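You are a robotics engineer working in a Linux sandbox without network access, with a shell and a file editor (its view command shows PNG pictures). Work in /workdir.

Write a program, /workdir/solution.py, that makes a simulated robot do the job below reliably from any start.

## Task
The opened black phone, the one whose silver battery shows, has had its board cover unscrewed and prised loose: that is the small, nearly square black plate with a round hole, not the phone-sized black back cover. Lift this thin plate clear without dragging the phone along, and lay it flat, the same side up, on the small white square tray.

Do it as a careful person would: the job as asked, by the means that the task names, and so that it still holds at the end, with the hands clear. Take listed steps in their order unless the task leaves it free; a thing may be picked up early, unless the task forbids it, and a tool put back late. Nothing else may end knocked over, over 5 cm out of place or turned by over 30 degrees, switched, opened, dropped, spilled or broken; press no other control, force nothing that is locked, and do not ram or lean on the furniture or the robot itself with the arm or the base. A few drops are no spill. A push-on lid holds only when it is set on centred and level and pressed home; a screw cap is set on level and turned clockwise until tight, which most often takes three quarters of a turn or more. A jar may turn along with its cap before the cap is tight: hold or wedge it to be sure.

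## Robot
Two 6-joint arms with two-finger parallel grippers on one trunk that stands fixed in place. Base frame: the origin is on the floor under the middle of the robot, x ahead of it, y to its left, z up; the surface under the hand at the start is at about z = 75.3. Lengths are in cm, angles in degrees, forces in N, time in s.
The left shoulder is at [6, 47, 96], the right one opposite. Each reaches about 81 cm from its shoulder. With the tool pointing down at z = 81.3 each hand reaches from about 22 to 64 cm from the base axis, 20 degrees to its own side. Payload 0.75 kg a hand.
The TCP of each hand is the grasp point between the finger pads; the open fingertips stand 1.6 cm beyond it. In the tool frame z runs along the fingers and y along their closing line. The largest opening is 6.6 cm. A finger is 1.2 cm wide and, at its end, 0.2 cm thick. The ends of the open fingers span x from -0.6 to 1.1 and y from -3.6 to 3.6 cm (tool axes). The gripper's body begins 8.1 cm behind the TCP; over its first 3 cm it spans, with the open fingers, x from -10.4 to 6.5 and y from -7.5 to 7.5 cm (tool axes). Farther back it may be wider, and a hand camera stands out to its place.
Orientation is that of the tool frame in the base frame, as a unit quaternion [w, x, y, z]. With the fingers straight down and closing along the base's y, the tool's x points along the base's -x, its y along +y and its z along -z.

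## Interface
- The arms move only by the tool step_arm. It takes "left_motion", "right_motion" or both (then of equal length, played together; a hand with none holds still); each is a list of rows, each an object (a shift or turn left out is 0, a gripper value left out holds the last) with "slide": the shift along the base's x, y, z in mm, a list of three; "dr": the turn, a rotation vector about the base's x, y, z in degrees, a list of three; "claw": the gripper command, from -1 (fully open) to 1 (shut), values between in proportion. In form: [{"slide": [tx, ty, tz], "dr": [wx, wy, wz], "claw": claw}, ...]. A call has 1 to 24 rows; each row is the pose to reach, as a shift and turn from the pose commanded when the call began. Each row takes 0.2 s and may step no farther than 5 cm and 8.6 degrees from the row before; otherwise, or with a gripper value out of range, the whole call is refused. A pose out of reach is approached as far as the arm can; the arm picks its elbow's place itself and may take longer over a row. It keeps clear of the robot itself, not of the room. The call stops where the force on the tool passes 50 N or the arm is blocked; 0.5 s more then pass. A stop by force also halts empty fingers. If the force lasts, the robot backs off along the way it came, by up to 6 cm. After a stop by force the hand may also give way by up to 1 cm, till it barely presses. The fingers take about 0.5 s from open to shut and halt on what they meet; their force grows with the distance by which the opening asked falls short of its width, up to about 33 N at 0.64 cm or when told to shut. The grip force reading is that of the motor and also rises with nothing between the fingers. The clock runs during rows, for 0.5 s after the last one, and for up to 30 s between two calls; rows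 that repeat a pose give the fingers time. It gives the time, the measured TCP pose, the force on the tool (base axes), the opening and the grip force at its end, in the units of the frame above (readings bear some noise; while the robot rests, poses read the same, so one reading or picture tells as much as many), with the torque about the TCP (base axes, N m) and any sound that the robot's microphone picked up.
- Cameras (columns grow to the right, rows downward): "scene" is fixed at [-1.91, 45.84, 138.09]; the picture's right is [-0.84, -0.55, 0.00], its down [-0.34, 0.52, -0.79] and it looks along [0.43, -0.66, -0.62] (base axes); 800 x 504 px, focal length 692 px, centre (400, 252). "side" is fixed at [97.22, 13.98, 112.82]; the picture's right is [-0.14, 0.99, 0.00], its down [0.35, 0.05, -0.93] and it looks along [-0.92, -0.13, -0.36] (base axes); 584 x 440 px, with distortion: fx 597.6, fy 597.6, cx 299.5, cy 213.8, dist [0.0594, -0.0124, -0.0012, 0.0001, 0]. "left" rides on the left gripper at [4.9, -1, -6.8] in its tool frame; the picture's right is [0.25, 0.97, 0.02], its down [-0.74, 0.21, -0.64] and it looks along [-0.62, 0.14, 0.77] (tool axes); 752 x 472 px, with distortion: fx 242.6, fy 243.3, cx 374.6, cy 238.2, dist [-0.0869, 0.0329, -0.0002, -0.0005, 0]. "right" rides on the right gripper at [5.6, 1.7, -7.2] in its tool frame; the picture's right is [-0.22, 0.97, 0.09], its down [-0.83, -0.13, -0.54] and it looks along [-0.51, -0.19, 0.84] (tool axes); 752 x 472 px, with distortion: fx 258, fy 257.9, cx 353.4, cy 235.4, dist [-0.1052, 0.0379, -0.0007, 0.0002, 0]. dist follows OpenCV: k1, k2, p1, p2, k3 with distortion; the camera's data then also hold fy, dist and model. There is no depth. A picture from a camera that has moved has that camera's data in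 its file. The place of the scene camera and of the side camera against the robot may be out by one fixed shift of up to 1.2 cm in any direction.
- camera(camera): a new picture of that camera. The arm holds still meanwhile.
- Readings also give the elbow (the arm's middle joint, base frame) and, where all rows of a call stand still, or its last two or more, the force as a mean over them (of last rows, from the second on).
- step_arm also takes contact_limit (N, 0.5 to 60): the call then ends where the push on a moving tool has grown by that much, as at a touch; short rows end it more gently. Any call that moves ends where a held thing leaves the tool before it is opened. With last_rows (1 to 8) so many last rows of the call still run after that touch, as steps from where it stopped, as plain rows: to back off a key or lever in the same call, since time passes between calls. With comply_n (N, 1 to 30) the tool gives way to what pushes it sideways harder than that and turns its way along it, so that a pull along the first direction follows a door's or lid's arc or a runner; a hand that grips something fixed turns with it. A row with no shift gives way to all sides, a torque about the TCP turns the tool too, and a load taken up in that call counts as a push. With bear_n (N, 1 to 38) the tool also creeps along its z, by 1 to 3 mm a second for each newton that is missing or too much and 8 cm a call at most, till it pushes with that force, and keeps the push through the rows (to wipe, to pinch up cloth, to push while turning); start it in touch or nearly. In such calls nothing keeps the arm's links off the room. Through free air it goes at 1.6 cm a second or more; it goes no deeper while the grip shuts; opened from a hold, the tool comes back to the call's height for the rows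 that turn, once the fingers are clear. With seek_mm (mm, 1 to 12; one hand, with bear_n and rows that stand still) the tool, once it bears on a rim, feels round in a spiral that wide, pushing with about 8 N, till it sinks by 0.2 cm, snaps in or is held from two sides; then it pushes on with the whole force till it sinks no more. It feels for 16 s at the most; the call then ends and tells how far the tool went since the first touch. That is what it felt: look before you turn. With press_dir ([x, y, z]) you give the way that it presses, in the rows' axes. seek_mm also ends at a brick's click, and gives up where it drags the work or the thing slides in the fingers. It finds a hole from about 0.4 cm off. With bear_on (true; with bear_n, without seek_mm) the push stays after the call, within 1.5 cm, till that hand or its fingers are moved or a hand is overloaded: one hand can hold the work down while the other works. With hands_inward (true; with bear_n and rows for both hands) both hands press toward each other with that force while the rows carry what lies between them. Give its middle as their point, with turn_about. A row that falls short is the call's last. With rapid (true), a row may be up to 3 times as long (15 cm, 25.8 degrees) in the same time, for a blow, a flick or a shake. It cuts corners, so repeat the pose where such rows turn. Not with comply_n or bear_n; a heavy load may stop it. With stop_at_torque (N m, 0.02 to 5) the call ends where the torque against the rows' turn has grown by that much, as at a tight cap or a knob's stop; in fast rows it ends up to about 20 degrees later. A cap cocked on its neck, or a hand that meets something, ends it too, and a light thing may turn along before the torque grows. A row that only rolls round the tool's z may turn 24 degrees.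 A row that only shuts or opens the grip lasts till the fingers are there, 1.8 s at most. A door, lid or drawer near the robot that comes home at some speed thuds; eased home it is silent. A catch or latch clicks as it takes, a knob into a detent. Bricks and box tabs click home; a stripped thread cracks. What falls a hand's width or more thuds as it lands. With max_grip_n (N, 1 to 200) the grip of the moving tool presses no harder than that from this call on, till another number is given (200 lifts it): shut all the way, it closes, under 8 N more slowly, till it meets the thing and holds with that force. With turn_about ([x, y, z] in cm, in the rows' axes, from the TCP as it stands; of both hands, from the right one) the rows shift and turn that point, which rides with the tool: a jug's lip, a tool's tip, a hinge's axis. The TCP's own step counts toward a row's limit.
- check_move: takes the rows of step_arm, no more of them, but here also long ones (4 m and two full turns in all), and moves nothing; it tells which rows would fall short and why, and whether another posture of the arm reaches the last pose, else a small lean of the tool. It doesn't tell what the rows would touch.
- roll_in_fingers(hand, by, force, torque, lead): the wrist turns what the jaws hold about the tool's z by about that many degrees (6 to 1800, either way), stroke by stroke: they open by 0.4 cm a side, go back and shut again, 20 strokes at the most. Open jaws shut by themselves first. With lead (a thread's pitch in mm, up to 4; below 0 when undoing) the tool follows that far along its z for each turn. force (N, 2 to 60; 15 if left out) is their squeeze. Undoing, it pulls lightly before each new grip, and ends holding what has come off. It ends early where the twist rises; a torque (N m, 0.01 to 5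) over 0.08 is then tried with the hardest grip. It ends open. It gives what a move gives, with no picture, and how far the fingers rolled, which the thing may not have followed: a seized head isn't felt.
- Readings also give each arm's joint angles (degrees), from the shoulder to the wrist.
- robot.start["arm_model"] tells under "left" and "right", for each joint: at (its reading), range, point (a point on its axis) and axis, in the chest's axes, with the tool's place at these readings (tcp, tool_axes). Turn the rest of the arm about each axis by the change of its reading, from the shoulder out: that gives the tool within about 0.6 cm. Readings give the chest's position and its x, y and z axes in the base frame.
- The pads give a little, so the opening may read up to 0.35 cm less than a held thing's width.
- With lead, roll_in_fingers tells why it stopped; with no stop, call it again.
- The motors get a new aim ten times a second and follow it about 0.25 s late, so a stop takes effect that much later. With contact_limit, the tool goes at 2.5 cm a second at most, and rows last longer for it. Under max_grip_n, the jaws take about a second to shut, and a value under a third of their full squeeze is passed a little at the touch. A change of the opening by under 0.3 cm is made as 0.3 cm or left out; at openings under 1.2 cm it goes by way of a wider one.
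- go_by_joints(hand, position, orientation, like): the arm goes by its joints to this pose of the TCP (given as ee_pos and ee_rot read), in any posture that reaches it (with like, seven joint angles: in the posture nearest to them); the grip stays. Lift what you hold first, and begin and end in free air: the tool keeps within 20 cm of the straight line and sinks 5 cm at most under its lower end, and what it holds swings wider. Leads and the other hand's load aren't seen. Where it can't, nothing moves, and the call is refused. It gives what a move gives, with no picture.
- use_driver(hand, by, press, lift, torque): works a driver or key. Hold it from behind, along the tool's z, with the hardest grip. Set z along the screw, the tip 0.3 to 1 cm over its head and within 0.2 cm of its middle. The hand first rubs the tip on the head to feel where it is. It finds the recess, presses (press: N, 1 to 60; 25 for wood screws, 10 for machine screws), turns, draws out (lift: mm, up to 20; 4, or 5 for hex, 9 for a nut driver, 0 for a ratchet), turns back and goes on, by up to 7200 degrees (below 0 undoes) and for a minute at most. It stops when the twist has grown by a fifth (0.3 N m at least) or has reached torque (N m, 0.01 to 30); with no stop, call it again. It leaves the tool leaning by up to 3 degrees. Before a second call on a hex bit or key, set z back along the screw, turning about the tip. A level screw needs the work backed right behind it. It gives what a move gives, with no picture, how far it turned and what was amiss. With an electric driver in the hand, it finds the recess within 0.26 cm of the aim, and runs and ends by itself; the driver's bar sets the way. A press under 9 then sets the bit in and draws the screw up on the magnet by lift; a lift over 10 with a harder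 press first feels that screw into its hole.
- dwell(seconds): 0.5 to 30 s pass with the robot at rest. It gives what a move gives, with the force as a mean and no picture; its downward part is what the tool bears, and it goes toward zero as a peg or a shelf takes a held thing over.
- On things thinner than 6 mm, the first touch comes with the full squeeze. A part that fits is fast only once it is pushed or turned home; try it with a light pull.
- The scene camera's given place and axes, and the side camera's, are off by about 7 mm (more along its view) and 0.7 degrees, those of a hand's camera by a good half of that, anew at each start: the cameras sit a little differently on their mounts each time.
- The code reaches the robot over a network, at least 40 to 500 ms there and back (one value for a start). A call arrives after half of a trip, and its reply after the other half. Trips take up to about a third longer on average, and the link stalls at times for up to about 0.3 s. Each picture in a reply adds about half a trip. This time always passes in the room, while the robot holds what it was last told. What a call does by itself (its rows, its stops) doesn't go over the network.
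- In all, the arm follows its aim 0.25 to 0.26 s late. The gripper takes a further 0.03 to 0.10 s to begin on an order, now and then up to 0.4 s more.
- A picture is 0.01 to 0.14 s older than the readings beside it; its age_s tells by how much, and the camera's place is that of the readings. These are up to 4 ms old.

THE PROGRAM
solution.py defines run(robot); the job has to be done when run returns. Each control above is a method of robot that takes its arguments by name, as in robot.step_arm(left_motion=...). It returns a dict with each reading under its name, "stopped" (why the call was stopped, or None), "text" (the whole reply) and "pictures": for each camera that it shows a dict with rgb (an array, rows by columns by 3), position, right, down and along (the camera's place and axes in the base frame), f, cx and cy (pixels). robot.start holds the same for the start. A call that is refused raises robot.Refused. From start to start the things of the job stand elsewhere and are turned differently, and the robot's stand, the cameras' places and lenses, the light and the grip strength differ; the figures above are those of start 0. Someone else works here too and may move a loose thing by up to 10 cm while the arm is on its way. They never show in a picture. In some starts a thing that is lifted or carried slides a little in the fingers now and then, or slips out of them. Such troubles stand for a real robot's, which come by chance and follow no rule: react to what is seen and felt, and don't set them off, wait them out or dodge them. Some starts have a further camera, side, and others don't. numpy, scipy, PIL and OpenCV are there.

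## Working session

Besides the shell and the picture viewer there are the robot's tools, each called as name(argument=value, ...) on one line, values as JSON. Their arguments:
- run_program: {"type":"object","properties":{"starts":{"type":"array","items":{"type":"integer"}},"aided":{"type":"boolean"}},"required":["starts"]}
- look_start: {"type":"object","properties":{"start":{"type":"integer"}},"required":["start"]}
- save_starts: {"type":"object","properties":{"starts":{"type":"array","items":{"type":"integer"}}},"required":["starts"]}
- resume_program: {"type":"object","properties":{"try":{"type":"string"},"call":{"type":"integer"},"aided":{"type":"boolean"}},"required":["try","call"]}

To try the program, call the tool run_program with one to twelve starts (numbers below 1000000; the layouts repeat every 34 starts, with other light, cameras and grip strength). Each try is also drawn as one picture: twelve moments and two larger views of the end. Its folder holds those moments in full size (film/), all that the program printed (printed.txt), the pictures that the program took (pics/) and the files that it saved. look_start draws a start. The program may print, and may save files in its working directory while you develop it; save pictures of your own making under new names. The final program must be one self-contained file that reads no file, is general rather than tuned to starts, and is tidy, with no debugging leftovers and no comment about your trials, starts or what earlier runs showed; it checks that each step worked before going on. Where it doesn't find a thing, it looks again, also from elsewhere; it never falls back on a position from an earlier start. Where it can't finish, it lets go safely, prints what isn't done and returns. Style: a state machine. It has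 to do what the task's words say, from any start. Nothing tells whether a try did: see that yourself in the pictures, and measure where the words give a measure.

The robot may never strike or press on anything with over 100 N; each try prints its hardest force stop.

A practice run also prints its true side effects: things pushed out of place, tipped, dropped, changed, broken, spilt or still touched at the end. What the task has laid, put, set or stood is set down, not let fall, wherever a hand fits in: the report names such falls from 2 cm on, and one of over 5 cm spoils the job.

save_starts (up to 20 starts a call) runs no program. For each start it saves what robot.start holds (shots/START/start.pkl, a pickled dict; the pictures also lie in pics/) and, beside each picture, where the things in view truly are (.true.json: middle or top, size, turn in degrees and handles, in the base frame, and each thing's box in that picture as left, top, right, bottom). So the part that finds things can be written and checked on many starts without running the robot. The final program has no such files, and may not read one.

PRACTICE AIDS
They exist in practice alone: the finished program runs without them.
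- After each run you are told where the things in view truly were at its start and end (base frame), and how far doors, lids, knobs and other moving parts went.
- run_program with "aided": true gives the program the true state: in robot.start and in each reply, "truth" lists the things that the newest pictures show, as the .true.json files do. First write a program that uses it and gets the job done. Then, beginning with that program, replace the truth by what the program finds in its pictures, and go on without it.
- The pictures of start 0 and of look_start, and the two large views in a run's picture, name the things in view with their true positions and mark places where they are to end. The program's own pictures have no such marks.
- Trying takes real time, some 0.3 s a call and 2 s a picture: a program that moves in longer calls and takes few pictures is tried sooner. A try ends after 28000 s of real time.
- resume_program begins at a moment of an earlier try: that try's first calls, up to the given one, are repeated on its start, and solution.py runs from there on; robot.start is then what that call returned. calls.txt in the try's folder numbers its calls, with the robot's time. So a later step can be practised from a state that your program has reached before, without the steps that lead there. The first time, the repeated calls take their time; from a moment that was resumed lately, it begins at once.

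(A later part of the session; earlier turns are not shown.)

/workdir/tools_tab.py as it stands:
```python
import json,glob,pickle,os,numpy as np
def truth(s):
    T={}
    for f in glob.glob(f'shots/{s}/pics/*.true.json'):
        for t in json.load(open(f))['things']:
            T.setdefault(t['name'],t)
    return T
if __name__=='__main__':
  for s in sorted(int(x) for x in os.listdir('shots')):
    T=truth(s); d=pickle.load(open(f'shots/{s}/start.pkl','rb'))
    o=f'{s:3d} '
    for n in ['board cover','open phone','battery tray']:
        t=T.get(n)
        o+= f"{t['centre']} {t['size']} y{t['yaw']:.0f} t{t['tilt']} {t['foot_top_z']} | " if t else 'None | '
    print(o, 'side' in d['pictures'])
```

View /workdir/v/s1.png

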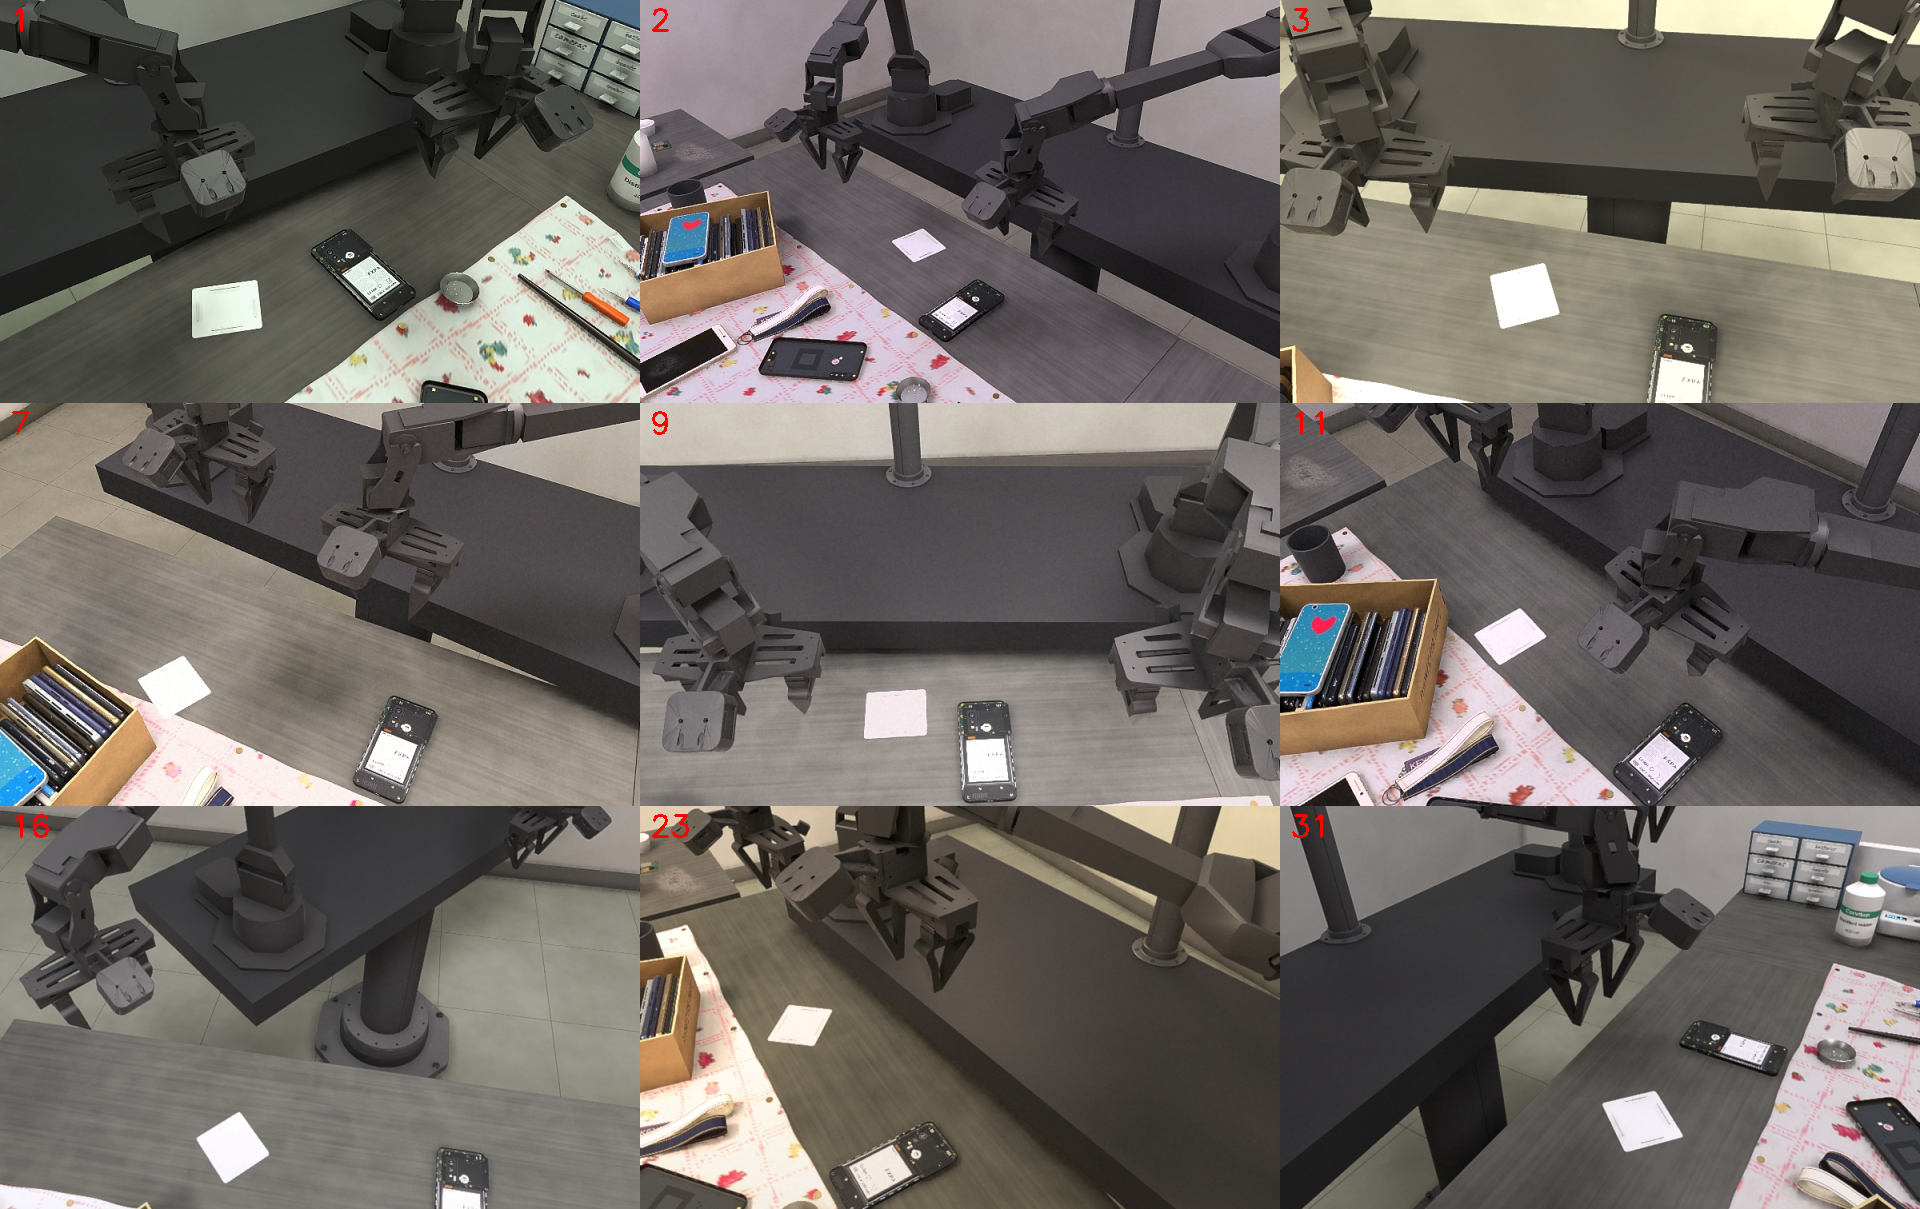

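View /workdir/v/s16.png

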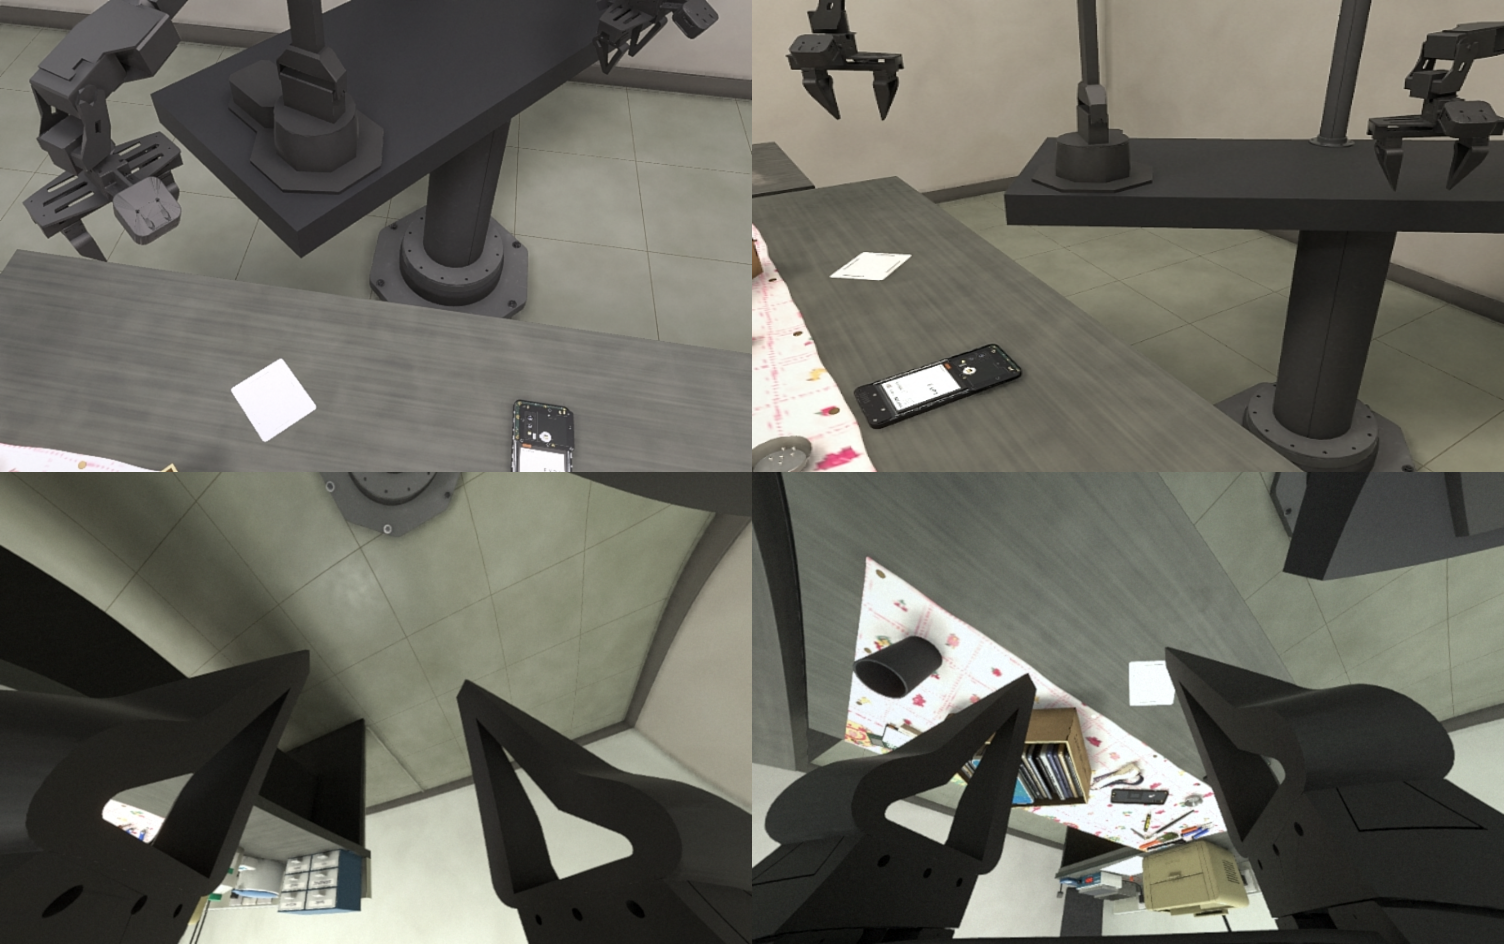

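```bash
cd /workdir && cat > geo.py <<'E'
import numpy as np, cv2, pickle
from tools_tab import truth
def project(p,X):
    X=np.asarray(X,float)
    R=np.array([p['right'],p['down'],p['along']]); c=(X-np.array(p['position']))@R.T
    x=c[...,0]/c[...,2]; y=c[...,1]/c[...,2]
    if 'dist' in p:
        k1,k2,p1,p2,k3=p['dist']; r2=x*x+y*y; g=1+k1*r2+k2*r2**2+k3*r2**3
        x,y=x*g+2*p1*x*y+p2*(r2+2*x*x), y*g+p1*(r2+2*y*y)+2*p2*x*y
    return np.stack([p['f']*x+p['cx'],p.get('fy',p['f'])*y+p['cy']],-1)
def rect(p,c,yaw,w,h,res):
    a=np.radians(yaw); ex=np.array([np.cos(a),np.sin(a),0]); ey=np.array([-np.sin(a),np.cos(a),0])
    u=(np.arange(int(w*res))+.5)/res-w/2; v=h/2-(np.arange(int(h*res))+.5)/res
    X=np.array(c)+u[None,:,None]*ex+v[:,None,None]*ey
    m=project(p,X).astype(np.float32)-0.5
    return cv2.remap(p['rgb'],m[...,0],m[...,1],cv2.INTER_CUBIC)
def load(s): return pickle.load(open(f'shots/{s}/start.pkl','rb'))
E
python3 -c "
from geo import *
ims=[]
for s,c in [(1,'scene'),(9,'scene'),(7,'scene'),(0,'right'),(22,'scene'),(14,'scene')]:
    d=load(s);T=truth(s);t=T['board cover']
    a=np.radians(t['yaw'])
    cc=np.array(t['centre'])-4.3*np.array([-np.sin(a),np.cos(a),0])
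    ims.append(rect(d['pictures'][c],cc,t['yaw'],11,19,28))
cv2.imwrite('v/r.png',np.hstack(ims)[...,::-1])
"
```

```text
(no output)
```

View /workdir/v/r.png

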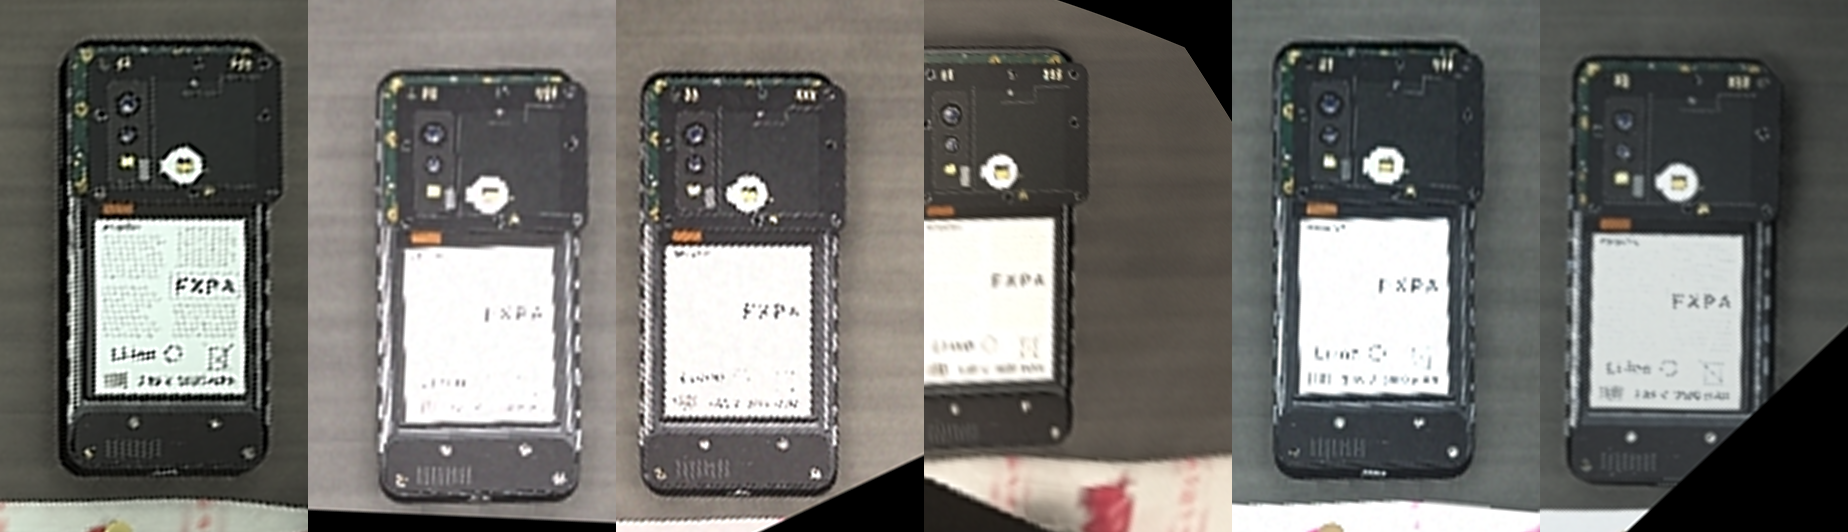

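```bash
cd /workdir && python3 -c "
from geo import *
from scipy.spatial.transform import Rotation as Ro
np.set_printoptions(precision=2,suppress=True,linewidth=200)
for s in range(0,40,2):
    d=load(s);o=''
    for h in ['left','right']:
        q=d[h+'_ee_rot'];R=Ro.from_quat([*q[1:],q[0]]).as_matrix();p=d['pictures'][h]
        o+=f\"{R.T@(p['position']-d[h+'_ee_pos'])} {R.T@p['along']} {R.T@p['right']} {p['f']} | \"
    print(s,o)
ims=[]
for s,c in [(1,'scene'),(9,'scene'),(31,'scene'),(0,'right'),(22,'scene'),(0,'side')]:
    d=load(s);T=truth(s);t=T['battery tray']
    ims.append(rect(d['pictures'][c],t['centre'],t['yaw'],13,13,22))
cv2.imwrite('v/r.png',np.hstack(ims)[...,::-1])
"
```

```text
0 [ 4.93 -0.97 -6.95] [-0.62  0.14  0.77] [0.25 0.97 0.02] 242.6 | [ 5.62  1.64 -7.29] [-0.51 -0.19  0.84] [-0.22  0.97  0.09] 258.0 | 
2 [ 4.64 -0.8  -6.57] [-0.51  0.12  0.85] [ 0.18  0.98 -0.03] 244.1 | [ 5.57  0.81 -7.11] [-0.54 -0.21  0.81] [-0.26  0.96  0.08] 199.4 | 
4 [ 5.05 -1.3  -7.38] [-0.61  0.09  0.79] [0.18 0.98 0.02] 225.3 | [ 4.79  1.34 -7.13] [-0.63 -0.19  0.75] [-0.27  0.96  0.01] 217.5 | 
6 [ 4.59 -1.77 -7.  ] [-0.52  0.11  0.85] [0.27 0.96 0.05] 245.9 | [ 5.4   1.37 -7.19] [-0.58 -0.13  0.81] [-0.32  0.94 -0.08] 269.5 | 
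8 [ 5.16 -1.75 -7.01] [-0.51  0.2   0.84] [ 0.23  0.97 -0.1 ] 218.2 | [ 5.02  1.29 -6.82] [-0.58 -0.15  0.8 ] [-0.28  0.96 -0.03] 231.4 | 
10 [ 5.42 -1.44 -7.28] [-0.58  0.19  0.79] [0.32 0.95 0.01] 223.1 | [ 5.49  1.09 -7.04] [-0.52 -0.14  0.84] [-0.29  0.96 -0.02] 206.5 | 
12 [ 4.59 -0.93 -6.94] [-0.62  0.21  0.76] [ 0.25  0.97 -0.06] 234.0 | [ 4.58  1.38 -6.87] [-0.54 -0.19  0.82] [-0.27  0.96  0.04] 201.9 | 
14 [ 5.39 -1.28 -7.04] [-0.51  0.13  0.85] [ 0.18  0.98 -0.04] 221.5 | [ 5.37  1.46 -6.74] [-0.58 -0.2   0.79] [-0.34  0.94 -0.01] 181.1 | 
16 [ 4.98 -1.42 -7.01] [-0.64  0.13  0.76] [0.2  0.98 0.01] 218.8 | [ 5.71  1.57 -7.29] [-0.64 -0.11  0.76] [-0.19  0.98 -0.02] 216.8 | 
18 [ 5.06 -1.21 -7.29] [-0.55  0.1   0.83] [0.26 0.96 0.06] 216.2 | [ 5.11  1.86 -7.16] [-0.61 -0.22  0.76] [-0.3   0.95  0.04] 226.2 | 
20 [ 5.35 -1.06 -6.8 ] [-0.52  0.2   0.83] [ 0.31  0.95 -0.03] 207.3 | [ 5.19  1.93 -7.01] [-0.53 -0.11  0.84] [-0.24  0.97 -0.02] 214.7 | 
22 [ 4.87 -1.68 -6.77] [-0.62  0.2   0.76] [0.35 0.94 0.04] 239.4 | [ 5.32  1.41 -7.12] [-0.64 -0.1   0.76] [-0.14  0.99  0.01] 217.9 | 
24 [ 5.32 -0.83 -6.79] [-0.51  0.19  0.84] [ 0.35  0.94 -0.01] 225.7 | [ 4.77  1.41 -6.75] [-0.52 -0.12  0.85] [-0.31  0.95 -0.06] 249.3 | 
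26 [ 5.26 -1.24 -6.8 ] [-0.6   0.18  0.78] [0.3  0.95 0.01] 241.7 | [ 5.58  0.74 -7.27] [-0.62 -0.23  0.75] [-0.24  0.97  0.1 ] 238.4 | 
28 [ 5.45 -1.37 -6.83] [-0.52  0.21  0.82] [ 0.25  0.96 -0.09] 241.3 | [ 5.28  1.72 -7.25] [-0.63 -0.17  0.76] [-0.26  0.96 -0.  ] 227.8 | 
30 [ 5.66 -0.84 -7.07] [-0.53  0.11  0.84] [ 0.19  0.98 -0.01] 213.0 | [ 4.99  1.85 -7.21] [-0.55 -0.15  0.82] [-0.28  0.96 -0.01] 261.9 | 
32 [ 5.04 -1.49 -6.92] [-0.57  0.09  0.81] [0.2  0.98 0.04] 244.9 | [ 4.89  1.76 -6.79] [-0.55 -0.1   0.83] [-0.22  0.98 -0.03] 239.4 | 
34 [ 5.02 -1.2  -6.86] [-0.56  0.15  0.82] [0.26 0.97 0.  ] 216.1 | [ 4.92  1.48 -6.69] [-0.58 -0.11  0.81] [-0.26  0.96 -0.06] 240.1 | 
36 [ 5.22 -1.81 -7.13] [-0.62  0.21  0.75] [ 0.25  0.97 -0.06] 270.2 | [ 5.48  1.14 -6.98] [-0.57 -0.11  0.82] [-0.29  0.95 -0.08] 233.7 | 
38 [ 5.32 -1.19 -7.14] [-0.63  0.16  0.76] [ 0.19  0.98 -0.05] 236.1 | [ 5.68  0.77 -7.03] [-0.58 -0.21  0.79] [-0.25  0.97  0.07] 197.7 | 
```

View /workdir/v/r.png

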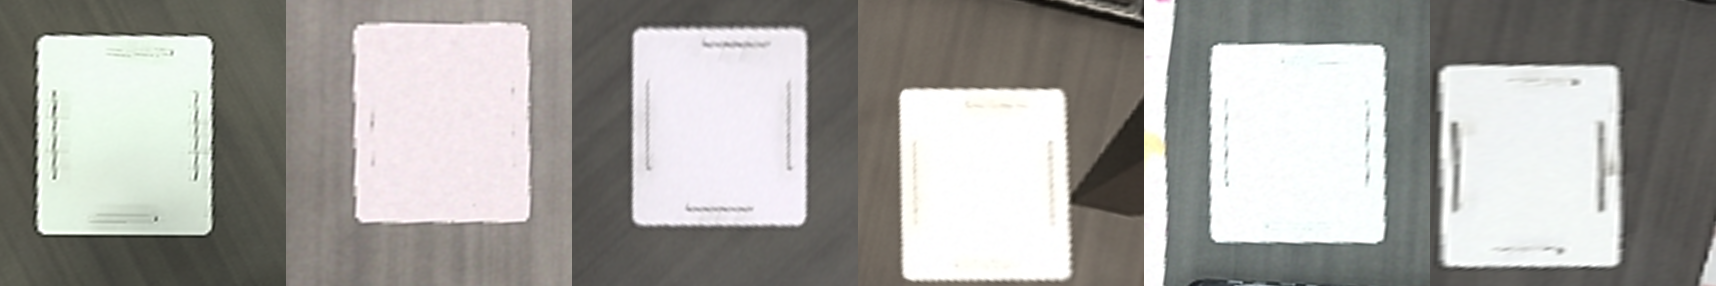

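```bash
cd /workdir && cat > devlib.txt <<'E'
import numpy as np, pickle, os, time
from scipy.spatial.transform import Rotation as Ro
np.set_printoptions(precision=2,suppress=True,linewidth=200)
LOG=[]
class Arm:
    def __init__(s,robot,hand):
        s.r=robot;s.h=hand;s.take(robot.start);s.cp=s.p.copy();s.cR=s.R
    def take(s,d):
        s.d=d
        if s.h+'_ee_pos' in d:
            s.p=np.array(d[s.h+'_ee_pos']);q=d[s.h+'_ee_rot'];s.R=Ro.from_quat([*q[1:],q[0]])
            s.F=np.array(d[s.h+'_contact_force']);s.w=d[s.h+'_grip_width'];s.T=np.array(d[s.h+'_ft_torque'])
        return d
    def rel(s,dp=(0,0,0),dr=(0,0,0),claw=None,step=3.0,hold=0,n=None,**kw):
        dp=np.array(dp,float);dr=np.array(dr,float)
        n=n or max(1,int(np.ceil(max(np.linalg.norm(dp)/step,np.linalg.norm(dr)/7.5))))
        k=int(np.ceil(n/(24-hold))); m=int(np.ceil(n/k))
        for j in range(k):
            rows=[{'slide':list(dp*10/k*min(1,(i+1)/m)),'dr':list(dr/k*min(1,(i+1)/m))} for i in range(m+hold)]
            if claw is not None:
                for r in rows:r['claw']=claw
            d=s.take(s.r.step_arm(**{s.h+'_motion':rows},**kw))
        s.cp=s.cp+dp;s.cR=Ro.from_rotvec(dr,degrees=True)*s.cR
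        print(s.h[0],'t',d['clock'],'cmd',s.cp,'p',s.p,'err',s.p-s.cp,(s.R*s.cR.inv()).as_rotvec(degrees=True),'F',s.F,s.T,'w',s.w,d[s.h+'_grip_force'],d['stopped'])
        return d
    def to(s,p,R,**kw):
        return s.rel(np.array(p)-s.cp,(R*s.cR.inv()).as_rotvec(degrees=True),**kw)
    def pic(s,cam=None,tag=''):
        d=s.r.camera(camera=cam or s.h)
        LOG.append(dict(tag=tag,pic=d['pictures'][cam or s.h],p=s.p.copy(),R=s.R.as_matrix(),w=s.w,truth=d.get('truth'),text=d['text'],cam=cam or s.h,q=s.d[s.h+'_joint angles']))
        pickle.dump(LOG,open('log.pkl','wb'))
        return d
def down(yaw):
    a=np.radians(yaw);x=np.array([np.cos(a),np.sin(a),0]);z=np.array([0,0,-1.]);return Ro.from_matrix(np.array([x,np.cross(z,x),z]).T)
E
cp devlib.txt solution.py; cat >> solution.py <<'E'
def run(robot):
    print(os.getcwd(), os.path.exists('/workdir/geo.py'), dir(robot))
    T={t['name']:t for t in robot.start['truth']}
    c=np.array(T['board cover']['centre']);yaw=T['board cover']['yaw']
    L=Arm(robot,'left');R=Arm(robot,'right')
    R.to([35,-35,100],R.cR)
    for y in (yaw,yaw+180):
        d=robot.check_move(left_motion=[{'slide':list((c+[0,0,3]-L.cp)*10),'dr':list((down(y)*L.cR.inv()).as_rotvec(degrees=True))}]);print(d)
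    L.to(c+[2,0,14],down(yaw),hold=2);d=L.pic();print(d['text'],d.keys());print(L.d['text'])
    L.to(c+[2,0,9],down(yaw),hold=2);L.pic()
    L.to(c+[5,-2,6],down(yaw),hold=2);L.pic()
    L.to(c+[0,-3,6],down(yaw),hold=2);L.pic()
    L.to(c+[0,0,5],down(yaw),hold=2);L.pic();L.pic('side');L.pic('scene')
    for cl in (-0.8,-0.6,0,1,-1):
        L.rel(claw=cl,hold=2);L.pic()
    for ax in range(3):
        for sg in (1,1,1,1,1,-1,-1,-1,-1,-1):
            L.rel(np.eye(3)[ax]*0.1*sg)
    L.to(c+[0,0,9],down(yaw),hold=2)
    L.to(c+[2,0,9],down(yaw+90),hold=2);L.pic()
    L.to(c+[2,0,9],down(yaw+179),hold=2);L.pic()
    L.to(c+[0,2,5],down(yaw+179),hold=2);L.pic()
    t=np.array(T['battery tray']['centre'])
    L.to(t+[0,0,6],down(yaw+179),hold=2);L.pic()
E
```

```text
(no output)
```

run_program(starts=[0], aided=true)

```text
start 0: the program ran to its end; ended at 73 s after 64 calls; force stops 0; side effects: none; picture: runs/003_start0/film.png
truly, at the start (base frame, cm): board cover middle [38.5, 6.4, 76.1], turned 88.0 degrees; battery tray middle [42.5, -6.8, 75.4], turned 11.0 degrees; open phone middle [42.8, 5.7, 75.6], turned 88.0 degrees; phone battery middle [44.0, 5.7, 75.9], turned 88.0 degrees; speaker cover middle [49.3, 5.4, 75.9], turned 88.0 degrees; wrist strap middle [63.1, -15.9, 76.2], its own corners [[70.3, -17.5, 76.1], [70.4, -15.5, 76.1], [70.4, -15.5, 75.9], [70.3, -17.5, 75.9]], 54% lying open; wrist strap middle [64.3, -13.8, 76.0], its own corners [[70.4, -16.8, 75.6], [71.1, -14.7, 75.6], [71.0, -14.7, 75.5], [70.4, -16.8, 75.5]], 61% lying open; key tag middle [65.0, -16.7, 75.5], turned to -0.3 degrees (shut -85.0, open 85.0); screw dish middle [56.1, 7.5, 76.1], turned 110.0 degrees; phone middle [54.4, -39.2, 79.3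], turned 165.0 degrees; phone middle [55.4, -39.2, 79.4], turned 165.0 degrees; phone middle [56.3, -38.8, 79.3], turned 162.0 degrees; phone middle [57.3, -38.9, 79.4], turned 156.0 degrees; phone frame middle [58.2, -38.5, 79.4], turned 156.0 degrees; phone middle [59.2, -38.0, 79.0], turned 162.0 degrees; back cover middle [66.8, -4.1, 75.8], turned -143.0 degrees
truly, at the end (base frame, cm): board cover middle [38.5, 6.4, 76.1], turned 88.0 degrees; battery tray middle [42.5, -6.8, 75.4], turned 11.0 degrees; phone battery middle [44.0, 5.7, 75.9], turned 88.0 degrees; open phone middle [42.8, 5.7, 75.6], turned 88.0 degrees; speaker cover middle [49.3, 5.4, 75.9], turned 88.0 degrees; screw dish middle [56.1, 7.5, 76.1], turned 110.0 degrees; back cover middle [66.8, -4.1, 75.8], turned -143.0 degrees; wrist strap middle [64.3, -13.8, 76.0], its own corners [[70.4, -16.8, 75.6], [71.1, -14.7, 75.6], [71.0, -14.7, 75.5], [70.4, -16.8, 75.5]], 61% lying open; wrist strap middle [63.1, -15.9, 76.2], its own corners [[70.3, -17.5, 76.1], [70.4, -15.5, 76.1], [70.4, -15.5, 75.9], [70.3, -17.5, 75.9]], 54% lying open; phone middle [54.4, -39.2, 79.3], turned 165.0 degrees; phone middle [55.4, -39.2, 79.4], turned 165.0 degrees; phone middle [56.3, -38.8, 79.3], turned 162.0 degrees; phone middle [57.3, -38.9, 79.4], turned 156.0 degrees; phone frame middle [58.2, -38.5, 79.4], turned 156.0 degrees; phone middle [59.2, -38.0, 79.0], turned 162.0 degrees; phone middle [60.1, -37.2, 78.8], turned 162.0 degrees
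truly, parts that move: key tag turns from -85 (shut) to 85 (open) degrees: -0.3 at the start, -0.3 to -0.3 on the way, -0.3 at the end; swivel cap turns from 0 (shut) to 360 (open) degrees: 0 at the start, 0 to 0 on the way, 0 at the end
2] [ 1.02  2.57 -0.27] F [-4.7  7.7 -5.4] [-0.28 -0.34 -0.05] w 6.58 0.1 None
l t 48.2 cmd [38.5  6.4 81.1] p [38.14  7.28 79.73] err [-0.36  0.88 -1.37] [ 1.02  2.57 -0.27] F [-4.3  6.8 -5.3] [-0.28 -0.36 -0.07] w 6.58 0.0 None
l t 49.2 cmd [38.5  6.4 81.2] p [38.17  7.19 79.82] err [-0.33  0.79 -1.38] [ 0.93  2.5  -0.27] F [-4.9  6.7 -5.7] [-0.27 -0.33 -0.06] w 6.58 0.2 None
l t 50.4 cmd [38.5  6.4 81.3] p [38.2   7.17 79.93] err [-0.3   0.77 -1.37] [ 1.01  2.41 -0.27] F [-4.5  6.7 -6.3] [-0.28 -0.33 -0.07] w 6.58 0.0 None
l t 51.4 cmd [38.5  6.4 81.4] p [38.19  7.17 79.94] err [-0.31  0.77 -1.46] [ 1.01  2.41 -0.27] F [-1.3  1.7 -6.9] [-0.23 -0.35 -0.06] w 6.58 0.0 None
l t 52.4 cmd [38.5  6.4 81.5] p [38.17  7.2  79.94] err [-0.33  0.8  -1.56] [ 1.1   2.49 -0.27] F [ 0.8  1.5 -6.3] [-0.29 -0.33 -0.11] w 6.58 0.0 None
l t 53.4 cmd [38.5  6.4 81.6] p [38.16  7.21 79.98] err [-0.34  0.81 -1.62] [ 1.26  2.65 -0.27] F [-3.4  4.8 -6.8] [-0.27 -0.33 -0.1 ] w 6.58 0.1 None
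l t 54.5 cmd [38.5  6.4 81.5] p [38.15  7.2  79.98] err [-0.35  0.8  -1.52] [ 1.26  2.65 -0.27] F [-0.8  1.5 -6.1] [-0.11 -0.25 -0.05] w 6.58 0.2 None
l t 55.5 cmd [38.5  6.4 81.4] p [38.15  7.2  79.98] err [-0.35  0.8  -1.42] [ 1.26  2.65 -0.27] F [-1.   1.4 -4.2] [ 0.07 -0.09 -0.07] w 6.58 0.1 None
l t 56.5 cmd [38.5  6.4 81.3] p [38.15  7.19 79.98] err [-0.35  0.79 -1.32] [ 1.26  2.65 -0.27] F [ 1.1  0.1 -4.3] [ 0.24  0.09 -0.07] w 6.58 0.1 None
l t 57.5 cmd [38.5  6.4 81.2] p [38.15  7.18 79.98] err [-0.35  0.78 -1.22] [ 1.1   2.65 -0.27] F [ 2.  -0.3 -2.8] [ 0.37  0.2  -0.13] w 6.58 0.1 None
l t 58.6 cmd [38.5  6.4 81.1] p [38.15  7.15 79.97] err [-0.35  0.75 -1.13] [ 1.02  2.57 -0.27] F [ 0.9 -0.5 -3.4] [ 0.37  0.19 -0.07] w 6.58 0.1 None
l t 60.2 cmd [38.5  6.4 85.1] p [38.15  7.1  83.14] err [-0.35  0.7  -1.96] [ 1.51  2.89 -0.27] F [-0.3  1.4 -7.9] [-0.24 -0.34 -0.07] w 6.58 0.0 None
l t 64.0 cmd [40.5  6.4 85.1] p [40.1   6.63 84.85] err [-0.4   0.23 -0.25] [ 0.34 -0.12 -0.29] F [-9.3 10.6 -0.9] [-0.14  0.03 -0.02] w 6.58 0.1 None
l t 68.1 cmd [40.5  6.4 85.1] p [40.29  6.66 85.22] err [-0.21  0.26  0.12] [ 1.7  -0.13 -0.32] F [-11.5  13.4   0.6] [-0.05 -0.14 -0.08] w 6.58 0.0 None
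l t 70.2 cmd [38.5  8.4 81.1] p [38.15  9.07 79.63] err [-0.35  0.67 -1.47] [3.03 1.14 0.  ] F [ 14.7 -16.2  -5.7] [ 0.29  0.22 -0.05] w 6.58 0.1 None
l t 72.5 cmd [42.5 -6.8 81.4] p [41.5  -1.82 83.72] err [-1.    4.98  2.32] [-0.2  -1.45 -0.08] F [-23.6  33.3   9.9] [-0.25 -0.3  -0.02] w 6.58 0.0 None
```

```bash
cd /workdir; ls runs/003_start0 runs/003_start0/pics; cat runs/003_start0/printed.txt | cut -c1-900 | head -100
```

```text
runs/003_start0:
calls.txt
film
film.png
log.pkl
pics
printed.txt
solution.py

runs/003_start0/pics:
000_left.json
000_left.png
000_right.json
000_right.png
000_scene.json
000_scene.png
000_side.json
000_side.png
006_left.json
006_left.png
008_left.json
008_left.png
010_left.json
010_left.png
013_left.json
013_left.png
015_left.json
015_left.png
016_side.json
016_side.png
017_scene.json
017_scene.png
019_left.json
019_left.png
021_left.json
021_left.png
024_left.json
024_left.png
026_left.json
026_left.png
028_left.json
028_left.png
068_left.json
068_left.png
071_left.json
071_left.png
073_left.json
073_left.png
075_left.json
075_left.png
/workdir/runs/003_start0 True ['Refused', '__class__', '__copy__', '__deepcopy__', '__delattr__', '__dict__', '__dir__', '__doc__', '__eq__', '__firstlineno__', '__format__', '__ge__', '__getattr__', '__getattribute__', '__getstate__', '__gt__', '__hash__', '__init__', '__init_subclass__', '__le__', '__lt__', '__module__', '__ne__', '__new__', '__reduce__', '__reduce_ex__', '__repr__', '__setattr__', '__sizeof__', '__static_attributes__', '__str__', '__subclasshook__', '__weakref__', '_answer', '_n', 'start']
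r t 2.3 cmd [ 35. -35. 100.] p [ 35.35 -34.58 100.13] err [0.35 0.42 0.13] [ 0.34  0.23 -0.  ] F [12.9  6.   1.3] [ 0.22 -0.37 -0.04] w 6.6 0.1 None
{'stopped': None, 'text': 'every row is in reach', 'every row is in reach': '', 'truth': [{'name': 'board cover', 'centre': [38.5, 6.4, 76.1], 'size': [6.7, 5.3, 0.2], 'yaw': 88.0, 'tilt': 1, 'foot_top_z': [75.9, 76.2]}, {'name': 'battery tray', 'centre': [42.5, -6.8, 75.4], 'size': [7.8, 8.9, 0.3], 'yaw': 11.0, 'tilt': 0, 'foot_top_z': [75.3, 75.6]}, {'name': 'phone', 'centre': [54.4, -39.2, 79.3], 'size': [7.3, 15.0, 1.0], 'yaw': 165.0, 'tilt': 90, 'foot_top_z': [75.6, 82.9]}, {'name': 'phone', 'centre': [55.4, -39.2, 79.4], 'size': [7.5, 15.7, 1.0], 'yaw': 165.0, 'tilt': 90, 'foot_top_z': [75.6, 83.1]}, {'name': 'phone', 'centre': [56.3, -38.8, 79.3], 'size': [7.4, 15.5, 0.9], 'yaw': 162.0, 'tilt': 90, 'foot_top_z': [75.6, 83.0]}, {'name': 'phone battery', 'centre': [44.0, 5.7, 75.9], 'size': [5.8, 7.8, 0.4], 'yaw': 88.0, 'tilt': 0, 'foot_top_z': [75.7, 76.0]}, {'name': 'open phone', 
{'stopped': None, 'text': 'every row is in reach', 'every row is in reach': '', 'truth': [{'name': 'board cover', 'centre': [38.5, 6.4, 76.1], 'size': [6.7, 5.3, 0.2], 'yaw': 88.0, 'tilt': 1, 'foot_top_z': [75.9, 76.2]}, {'name': 'battery tray', 'centre': [42.5, -6.8, 75.4], 'size': [7.8, 8.9, 0.3], 'yaw': 11.0, 'tilt': 0, 'foot_top_z': [75.3, 75.6]}, {'name': 'phone', 'centre': [54.4, -39.2, 79.3], 'size': [7.3, 15.0, 1.0], 'yaw': 165.0, 'tilt': 90, 'foot_top_z': [75.6, 82.9]}, {'name': 'phone', 'centre': [55.4, -39.2, 79.4], 'size': [7.5, 15.7, 1.0], 'yaw': 165.0, 'tilt': 90, 'foot_top_z': [75.6, 83.1]}, {'name': 'phone', 'centre': [56.3, -38.8, 79.3], 'size': [7.4, 15.5, 0.9], 'yaw': 162.0, 'tilt': 90, 'foot_top_z': [75.6, 83.0]}, {'name':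 'phone battery', 'centre': [44.0, 5.7, 75.9], 'size': [5.8, 7.8, 0.4], 'yaw': 88.0, 'tilt': 0, 'foot_top_z': [75.7, 76.0]}, {'name': 'open phone', 
l t 6.7 cmd [40.5  6.4 90.1] p [40.46  6.82 90.2 ] err [-0.04  0.42  0.1 ] [-0.06  1.22  0.38] F [-11.2  15.1  -1.2] [ 0.03 -0.05  0.03] w 6.6 0.0 None
taken dict_keys(['stopped', 'text', 'taken', 'truth', 'pictures'])
clock: 6.7
left_ee_pos: [40.46, 6.82, 90.2]
left_ee_rot: [-0.007, 0.717, 0.697, -0.008]
left_contact_force: [-11.2, 15.1, -1.2]
left_mean force: [-13.65, 16.61, -2.28]
left_ft_torque: [0.03, -0.05, 0.03]
left_grip_width: 6.6
left_grip_force: 0.0
left_joint angles: [49.0, 39.4, 0.0, 60.6, 1.0, 80.8, -43.0]
left_elbow: [21.5, 29.09, 115.4]
right_ee_pos: [35.31, -34.65, 100.15]
right_ee_rot: [-0.007, 0.001, 1.0, -0.002]
right_contact_force: [12.0, 6.0, 2.1]
right_mean force: [12.26, 6.51, 1.26]
right_ft_torque: [0.21, -0.38, -0.01]
right_grip_width: 6.6
right_grip_force: 0.2
right_joint angles: [22.7, -6.0, 0.0, 108.3, 0.1, 78.6, 22.8]
right_elbow: [8.59, -45.89, 126.51]
left joints allow a turn about the tool's z of: [130.0, -210.0]
chest position: [0.01, 0.02, 95.99]
chest axes: [[1.0, 0.0, 0.0], [0.0, 1.0, 0.0], [0.0, 0.0, 1.0]]
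l t 8.9 cmd [40.5  6.4 85.1] p [40.67  6.56 85.64] err [0.17 0.16 0.54] [-0.47  0.98  0.22] F [ 3.5 -3.1  5.7] [ 0.37  0.23 -0.03] w 6.6 0.1 None
l t 11.2 cmd [43.5  4.4 82.1] p [43.23  4.58 82.17] err [-0.27  0.18  0.07] [-0.22  1.22  0.06] F [-19.2  20.7   0.4] [-0.24 -0.33  0.03] w 6.6 0.0 None
l t 13.3 cmd [38.5  3.4 82.1] p [38.25  4.08 80.11] err [-0.25  0.68 -1.99] [ 1.5   2.41 -0.03] F [ 18.  -22.4  -5.5] [ 0.38  0.21 -0.07] w 6.6 0.2 None
l t 15.4 cmd [38.5  6.4 81.1] p [38.02  6.88 79.45] err [-0.48  0.48 -1.65] [ 1.42  2.32 -0.11] F [ 15.2 -19.2  -4.9] [ 0.42  0.17 -0.01] w 6.6 0.0 None
l t 18.4 cmd [38.5  6.4 81.1] p [37.95  6.85 79.48] err [-0.55  0.45 -1.62] [ 1.18  2.41 -0.11] F [ 15.  -18.4  -5.8] [ 0.41  0.19 -0.01] w 5.89 0.1 None
l t 20.7 cmd [38.5  6.4 81.1] p [37.93  6.92 79.41] err [-0.57  0.52 -1.69] [ 1.1   2.49 -0.11] F [ 13.8 -18.6  -5.1] [ 0.36  0.15 -0.04] w 5.29 0.1 None
l t 22.8 cmd [38.5  6.4 81.1] p [37.9   7.02 79.4 ] err [-0.6   0.62 -1.7 ] [ 1.42  2.65 -0.19] F [-1.8  2.7 -7.1] [-0.37 -0.19  0.07] w 3.3 0.0 None
l t 24.8 cmd [38.5  6.4 81.1] p [37.94  7.05 79.4 ] err [-0.56  0.65 -1.7 ] [ 1.5   2.57 -0.19] F [ 6.1 -8.  -6. ] [0.09 0.21 0.  ] w 0.0 26.0 None
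l t 27.2 cmd [38.5  6.4 81.1] p [37.87  6.99 79.4 ] err [-0.63  0.59 -1.7 ] [ 1.34  2.73 -0.19] F [ 4.3 -6.8 -6.3] [ 0.11 -0.02  0.  ] w 6.58 0.0 None
l t 28.8 cmd [38.6  6.4 81.1] p [37.97  7.02 79.47] err [-0.63  0.62 -1.63] [ 1.26  2.65 -0.27] F [-2.9  4.  -6.3] [-0.17 -0.28  0.03] w 6.58 0.0 None
l t 29.8 cmd [38.7  6.4 81.1] p [38.07  7.09 79.46] err [-0.63  0.69 -1.64] [ 1.26  2.65 -0.27] F [-2.   0.3 -6.9] [-0.19 -0.27 -0.04] w 6.58 0.1 None
l t 30.8 cmd [38.8  6.4 81.1] p [38.12  7.02 79.57] err [-0.68  0.62 -1.53] [ 1.1   2.65 -0.27] F [-4.6  4.3 -6.6] [-0.29 -0.31  0.  ] w 6.58 0.1 None
l t 31.8 cmd [38.9  6.4 81.1] p [38.24  7.06 79.6 ] err [-0.66  0.66 -1.5 ] [ 1.1   2.65 -0.27] F [-4.6  4.6 -6.1] [-0.26 -0.33  0.02] w 6.58 0.0 None
l t 32.8 cmd [39.   6.4 81.1] p [38.42  6.98 79.78] err [-0.58  0.58 -1.32] [ 0.85  2.42 -0.27] F [-6.   6.3 -6.7] [-0.27 -0.32  0.03] w 6.58 0.0 None
l t 33.8 cmd [38.9  6.4 81.1] p [38.42  6.98 79.78] err [-0.48  0.58 -1.32] [ 0.85  2.42 -0.27] F [-3.8  5.3 -5.4] [-0.2  -0.3  -0.05] w 6.58 0.1 None
l t 34.8 cmd [38.8  6.4 81.1] p [38.42  6.98 79.78] err [-0.38  0.58 -1.32] [ 0.85  2.42 -0.27] F [ 5.5 -6.1 -3.9] [ 0.11 -0.04 -0.01] w 6.58 0.1 None
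l t 35.8 cmd [38.7  6.4 81.1] p [38.42  6.97 79.78] err [-0.28  0.57 -1.32] [ 0.85  2.42 -0.27] F [ 14.3 -15.5  -4.2] [ 0.13  0.01 -0.08] w 6.58 0.0 None
l t 36.8 cmd [38.6  6.4 81.1] p [38.42  6.97 79.78] err [-0.18  0.57 -1.32] [ 0.85  2.42 -0.27] F [ 13.1 -15.6  -4.7] [ 0.16  0.03 -0.06] w 6.58 0.1 None
l t 37.9 cmd [38.5  6.4 81.1] p [38.33  6.95 79.76] err [-0.17  0.55 -1.34] [ 0.93  2.5  -0.27] F [ 13.5 -15.9  -3.6] [ 0.35  0.2  -0.1 ] w 6.58 0.1 None
l t 38.9 cmd [38.5  6.5 81.1] p [38.2   7.16 79.45] err [-0.3   0.66 -1.65] [ 1.26  2.65 -0.27] F [ 15.5 -18.6  -6.5] [ 0.38  0.18 -0.07] w 6.58 0.1 None
l t 39.9 cmd [38.5  6.6 81.1] p [38.17  7.19 79.47] err [-0.33  0.59 -1.63] [ 1.18  2.73 -0.27] F [ 14.9 -17.7  -5.5] [ 0.33  0.17 -0.06] w 6.58 0.0 None
l t 40.9 cmd [38.5  6.7 81.1] p [38.06  7.32 79.5 ] err [-0.44  0.62 -1.6 ] [ 1.34  2.73 -0.27] F [ 14.  -18.   -5.4] [ 0.41  0.23 -0.06] w 6.58 0.1 None
l t 42.0 cmd [38.5  6.8 81.1] p [38.06  7.32 79.48] err [-0.44  0.52 -1.62] [ 1.18  2.73 -0.27] F [ 14.2 -18.5  -5.2] [ 0.38  0.21 -0.04] w 6.58 0.0 None
l t 43.0 cmd [38.5  6.9 81.1] p [38.01  7.45 79.49] err [-0.49  0.55 -1.61] [ 1.34  2.73 -0.27] F [ 14.  -18.3  -6. ] [ 0.37  0.19 -0.04] w 6.58 0.0 None
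l t 44.0 cmd [38.5  6.8 81.1] p [38.01  7.45 79.49] err [-0.49  0.65 -1.61] [ 1.34  2.73 -0.27] F [ 12.4 -15.1  -6.1] [0.38 0.18 0.  ] w 6.58 0.2 None
l t 45.0 cmd [38.5  6.7 81.1] p [38.01  7.45 79.49] err [-0.49  0.75 -1.61] [ 1.34  2.73 -0.27] F [ 3.6 -5.1 -6. ] [ 0.14 -0.03 -0.06] w 6.58 0.0 None
l t 46.0 cmd [38.5  6.6 81.1] p [38.02  7.44 79.5 ] err [-0.48  0.84 -1.6 ] [ 1.18  2.73 -0.27] F [-2.8  4.6 -6.8] [-0.26 -0.36 -0.08] w 6.58 0.0 None
l t 47.1 cmd [38.5  6.5 81.1] p [38.14  7.3  79.68] err [-0.36  0.8  -1.42] [ 1.02  2.57 -0.27] F [-4.7  7.7 -5.4] [-0.28 -0.34 -0.05] w 6.58 0.1 None
l t 48.2 cmd [38.5  6.4 81.1] p [38.14  7.28 79.73] err [-0.36  0.88 -1.37] [ 1.02  2.57 -0.27] F [-4.3  6.8 -5.3] [-0.28 -0.36 -0.07] w 6.58 0.0 None
l t 49.2 cmd [38.5  6.4 81.2] p [38.17  7.19 79.82] err [-0.33  0.79 -1.38] [ 0.93  2.5  -0.27] F [-4.9  6.7 -5.7] [-0.27 -0.33 -0.06] w 6.58 0.2 None
l t 50.4 cmd [38.5  6.4 81.3] p [38.2   7.17 79.93] err [-0.3   0.77 -1.37] [ 1.01  2.41 -0.27] F [-4.5  6.7 -6.3] [-0.28 -0.33 -0.07] w 6.58 0.0 None
l t 51.4 cmd [38.5  6.4 81.4] p [38.19  7.17 79.94] err [-0.31  0.77 -1.46] [ 1.01  2.41 -0.27] F [-1.3  1.7 -6.9] [-0.23 -0.35 -0.06] w 6.58 0.0 None
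l t 52.4 cmd [38.5  6.4 81.5] p [38.17  7.2  79.94] err [-0.33  0.8  -1.56] [ 1.1   2.49 -0.27] F [ 0.8  1.5 -6.3] [-0.29 -0.33 -0.11] w 6.58 0.0 None
l t 53.4 cmd [38.5  6.4 81.6] p [38.16  7.21 79.98] err [-0.34  0.81 -1.62] [ 1.26  2.65 -0.27] F [-3.4  4.8 -6.8] [-0.27 -0.33 -0.1 ] w 6.58 0.1 None
l t 54.5 cmd [38.5  6.4 81.5] p [38.15  7.2  79.98] err [-0.35  0.8  -1.52] [ 1.26  2.65 -0.27] F [-0.8  1.5 -6.1] [-0.11 -0.25 -0.05] w 6.58 0.2 None
l t 55.5 cmd [38.5  6.4 81.4] p [38.15  7.2  79.98] err [-0.35  0.8  -1.42] [ 1.26  2.65 -0.27] F [-1.   1.4 -4.2] [ 0.07 -0.09 -0.07] w 6.58 0.1 None
l t 56.5 cmd [38.5  6.4 81.3] p [38.15  7.19 79.98] err [-0.35  0.79 -1.32] [ 1.26  2.65 -0.27] F [ 1.1  0.1 -4.3] [ 0.24  0.09 -0.07] w 6.58 0.1 None
l t 57.5 cmd [38.5  6.4 81.2] p [38.15  7.18 79.98] err [-0.35  0.78 -1.22] [ 1.1   2.65 -0.27] F [ 2.  -0.3 -2.8] [ 0.37  0.2  -0.13] w 6.58 0.1 None
l t 58.6 cmd [38.5  6.4 81.1] p [38.15  7.15 79.97] err [-0.35  0.75 -1.13] [ 1.02  2.57 -0.27] F [ 0.9 -0.5 -3.4] [ 0.37  0.19 -0.07] w 6.58 0.1 None
l t 60.2 cmd [38.5  6.4 85.1] p [38.15  7.1  83.14] err [-0.35  0.7  -1.96] [ 1.51  2.89 -0.27] F [-0.3  1.4 -7.9] [-0.24 -0.34 -0.07] w 6.58 0.0 None
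l t 64.0 cmd [40.5  6.4 85.1] p [40.1   6.63 84.85] err [-0.4   0.23 -0.25] [ 0.34 -0.12 -0.29] F [-9.3 10.6 -0.9] [-0.14  0.03 -0.02] w 6.58 0.1 None
l t 68.1 cmd [40.5  6.4 85.1] p [40.29  6.66 85.22] err [-0.21  0.26  0.12] [ 1.7  -0.13 -0.32] F [-11.5  13.4   0.6] [-0.05 -0.14 -0.08] w 6.58 0.0 None
l t 70.2 cmd [38.5  8.4 81.1] p [38.15  9.07 79.63] err [-0.35  0.67 -1.47] [3.03 1.14 0.  ] F [ 14.7 -16.2  -5.7] [ 0.29  0.22 -0.05] w 6.58 0.1 None
l t 72.5 cmd [42.5 -6.8 81.4] p [41.5  -1.82 83.72] err [-1.    4.98  2.32] [-0.2  -1.45 -0.08] F [-23.6  33.3   9.9] [-0.25 -0.3  -0.02] w 6.58 0.0 None
```

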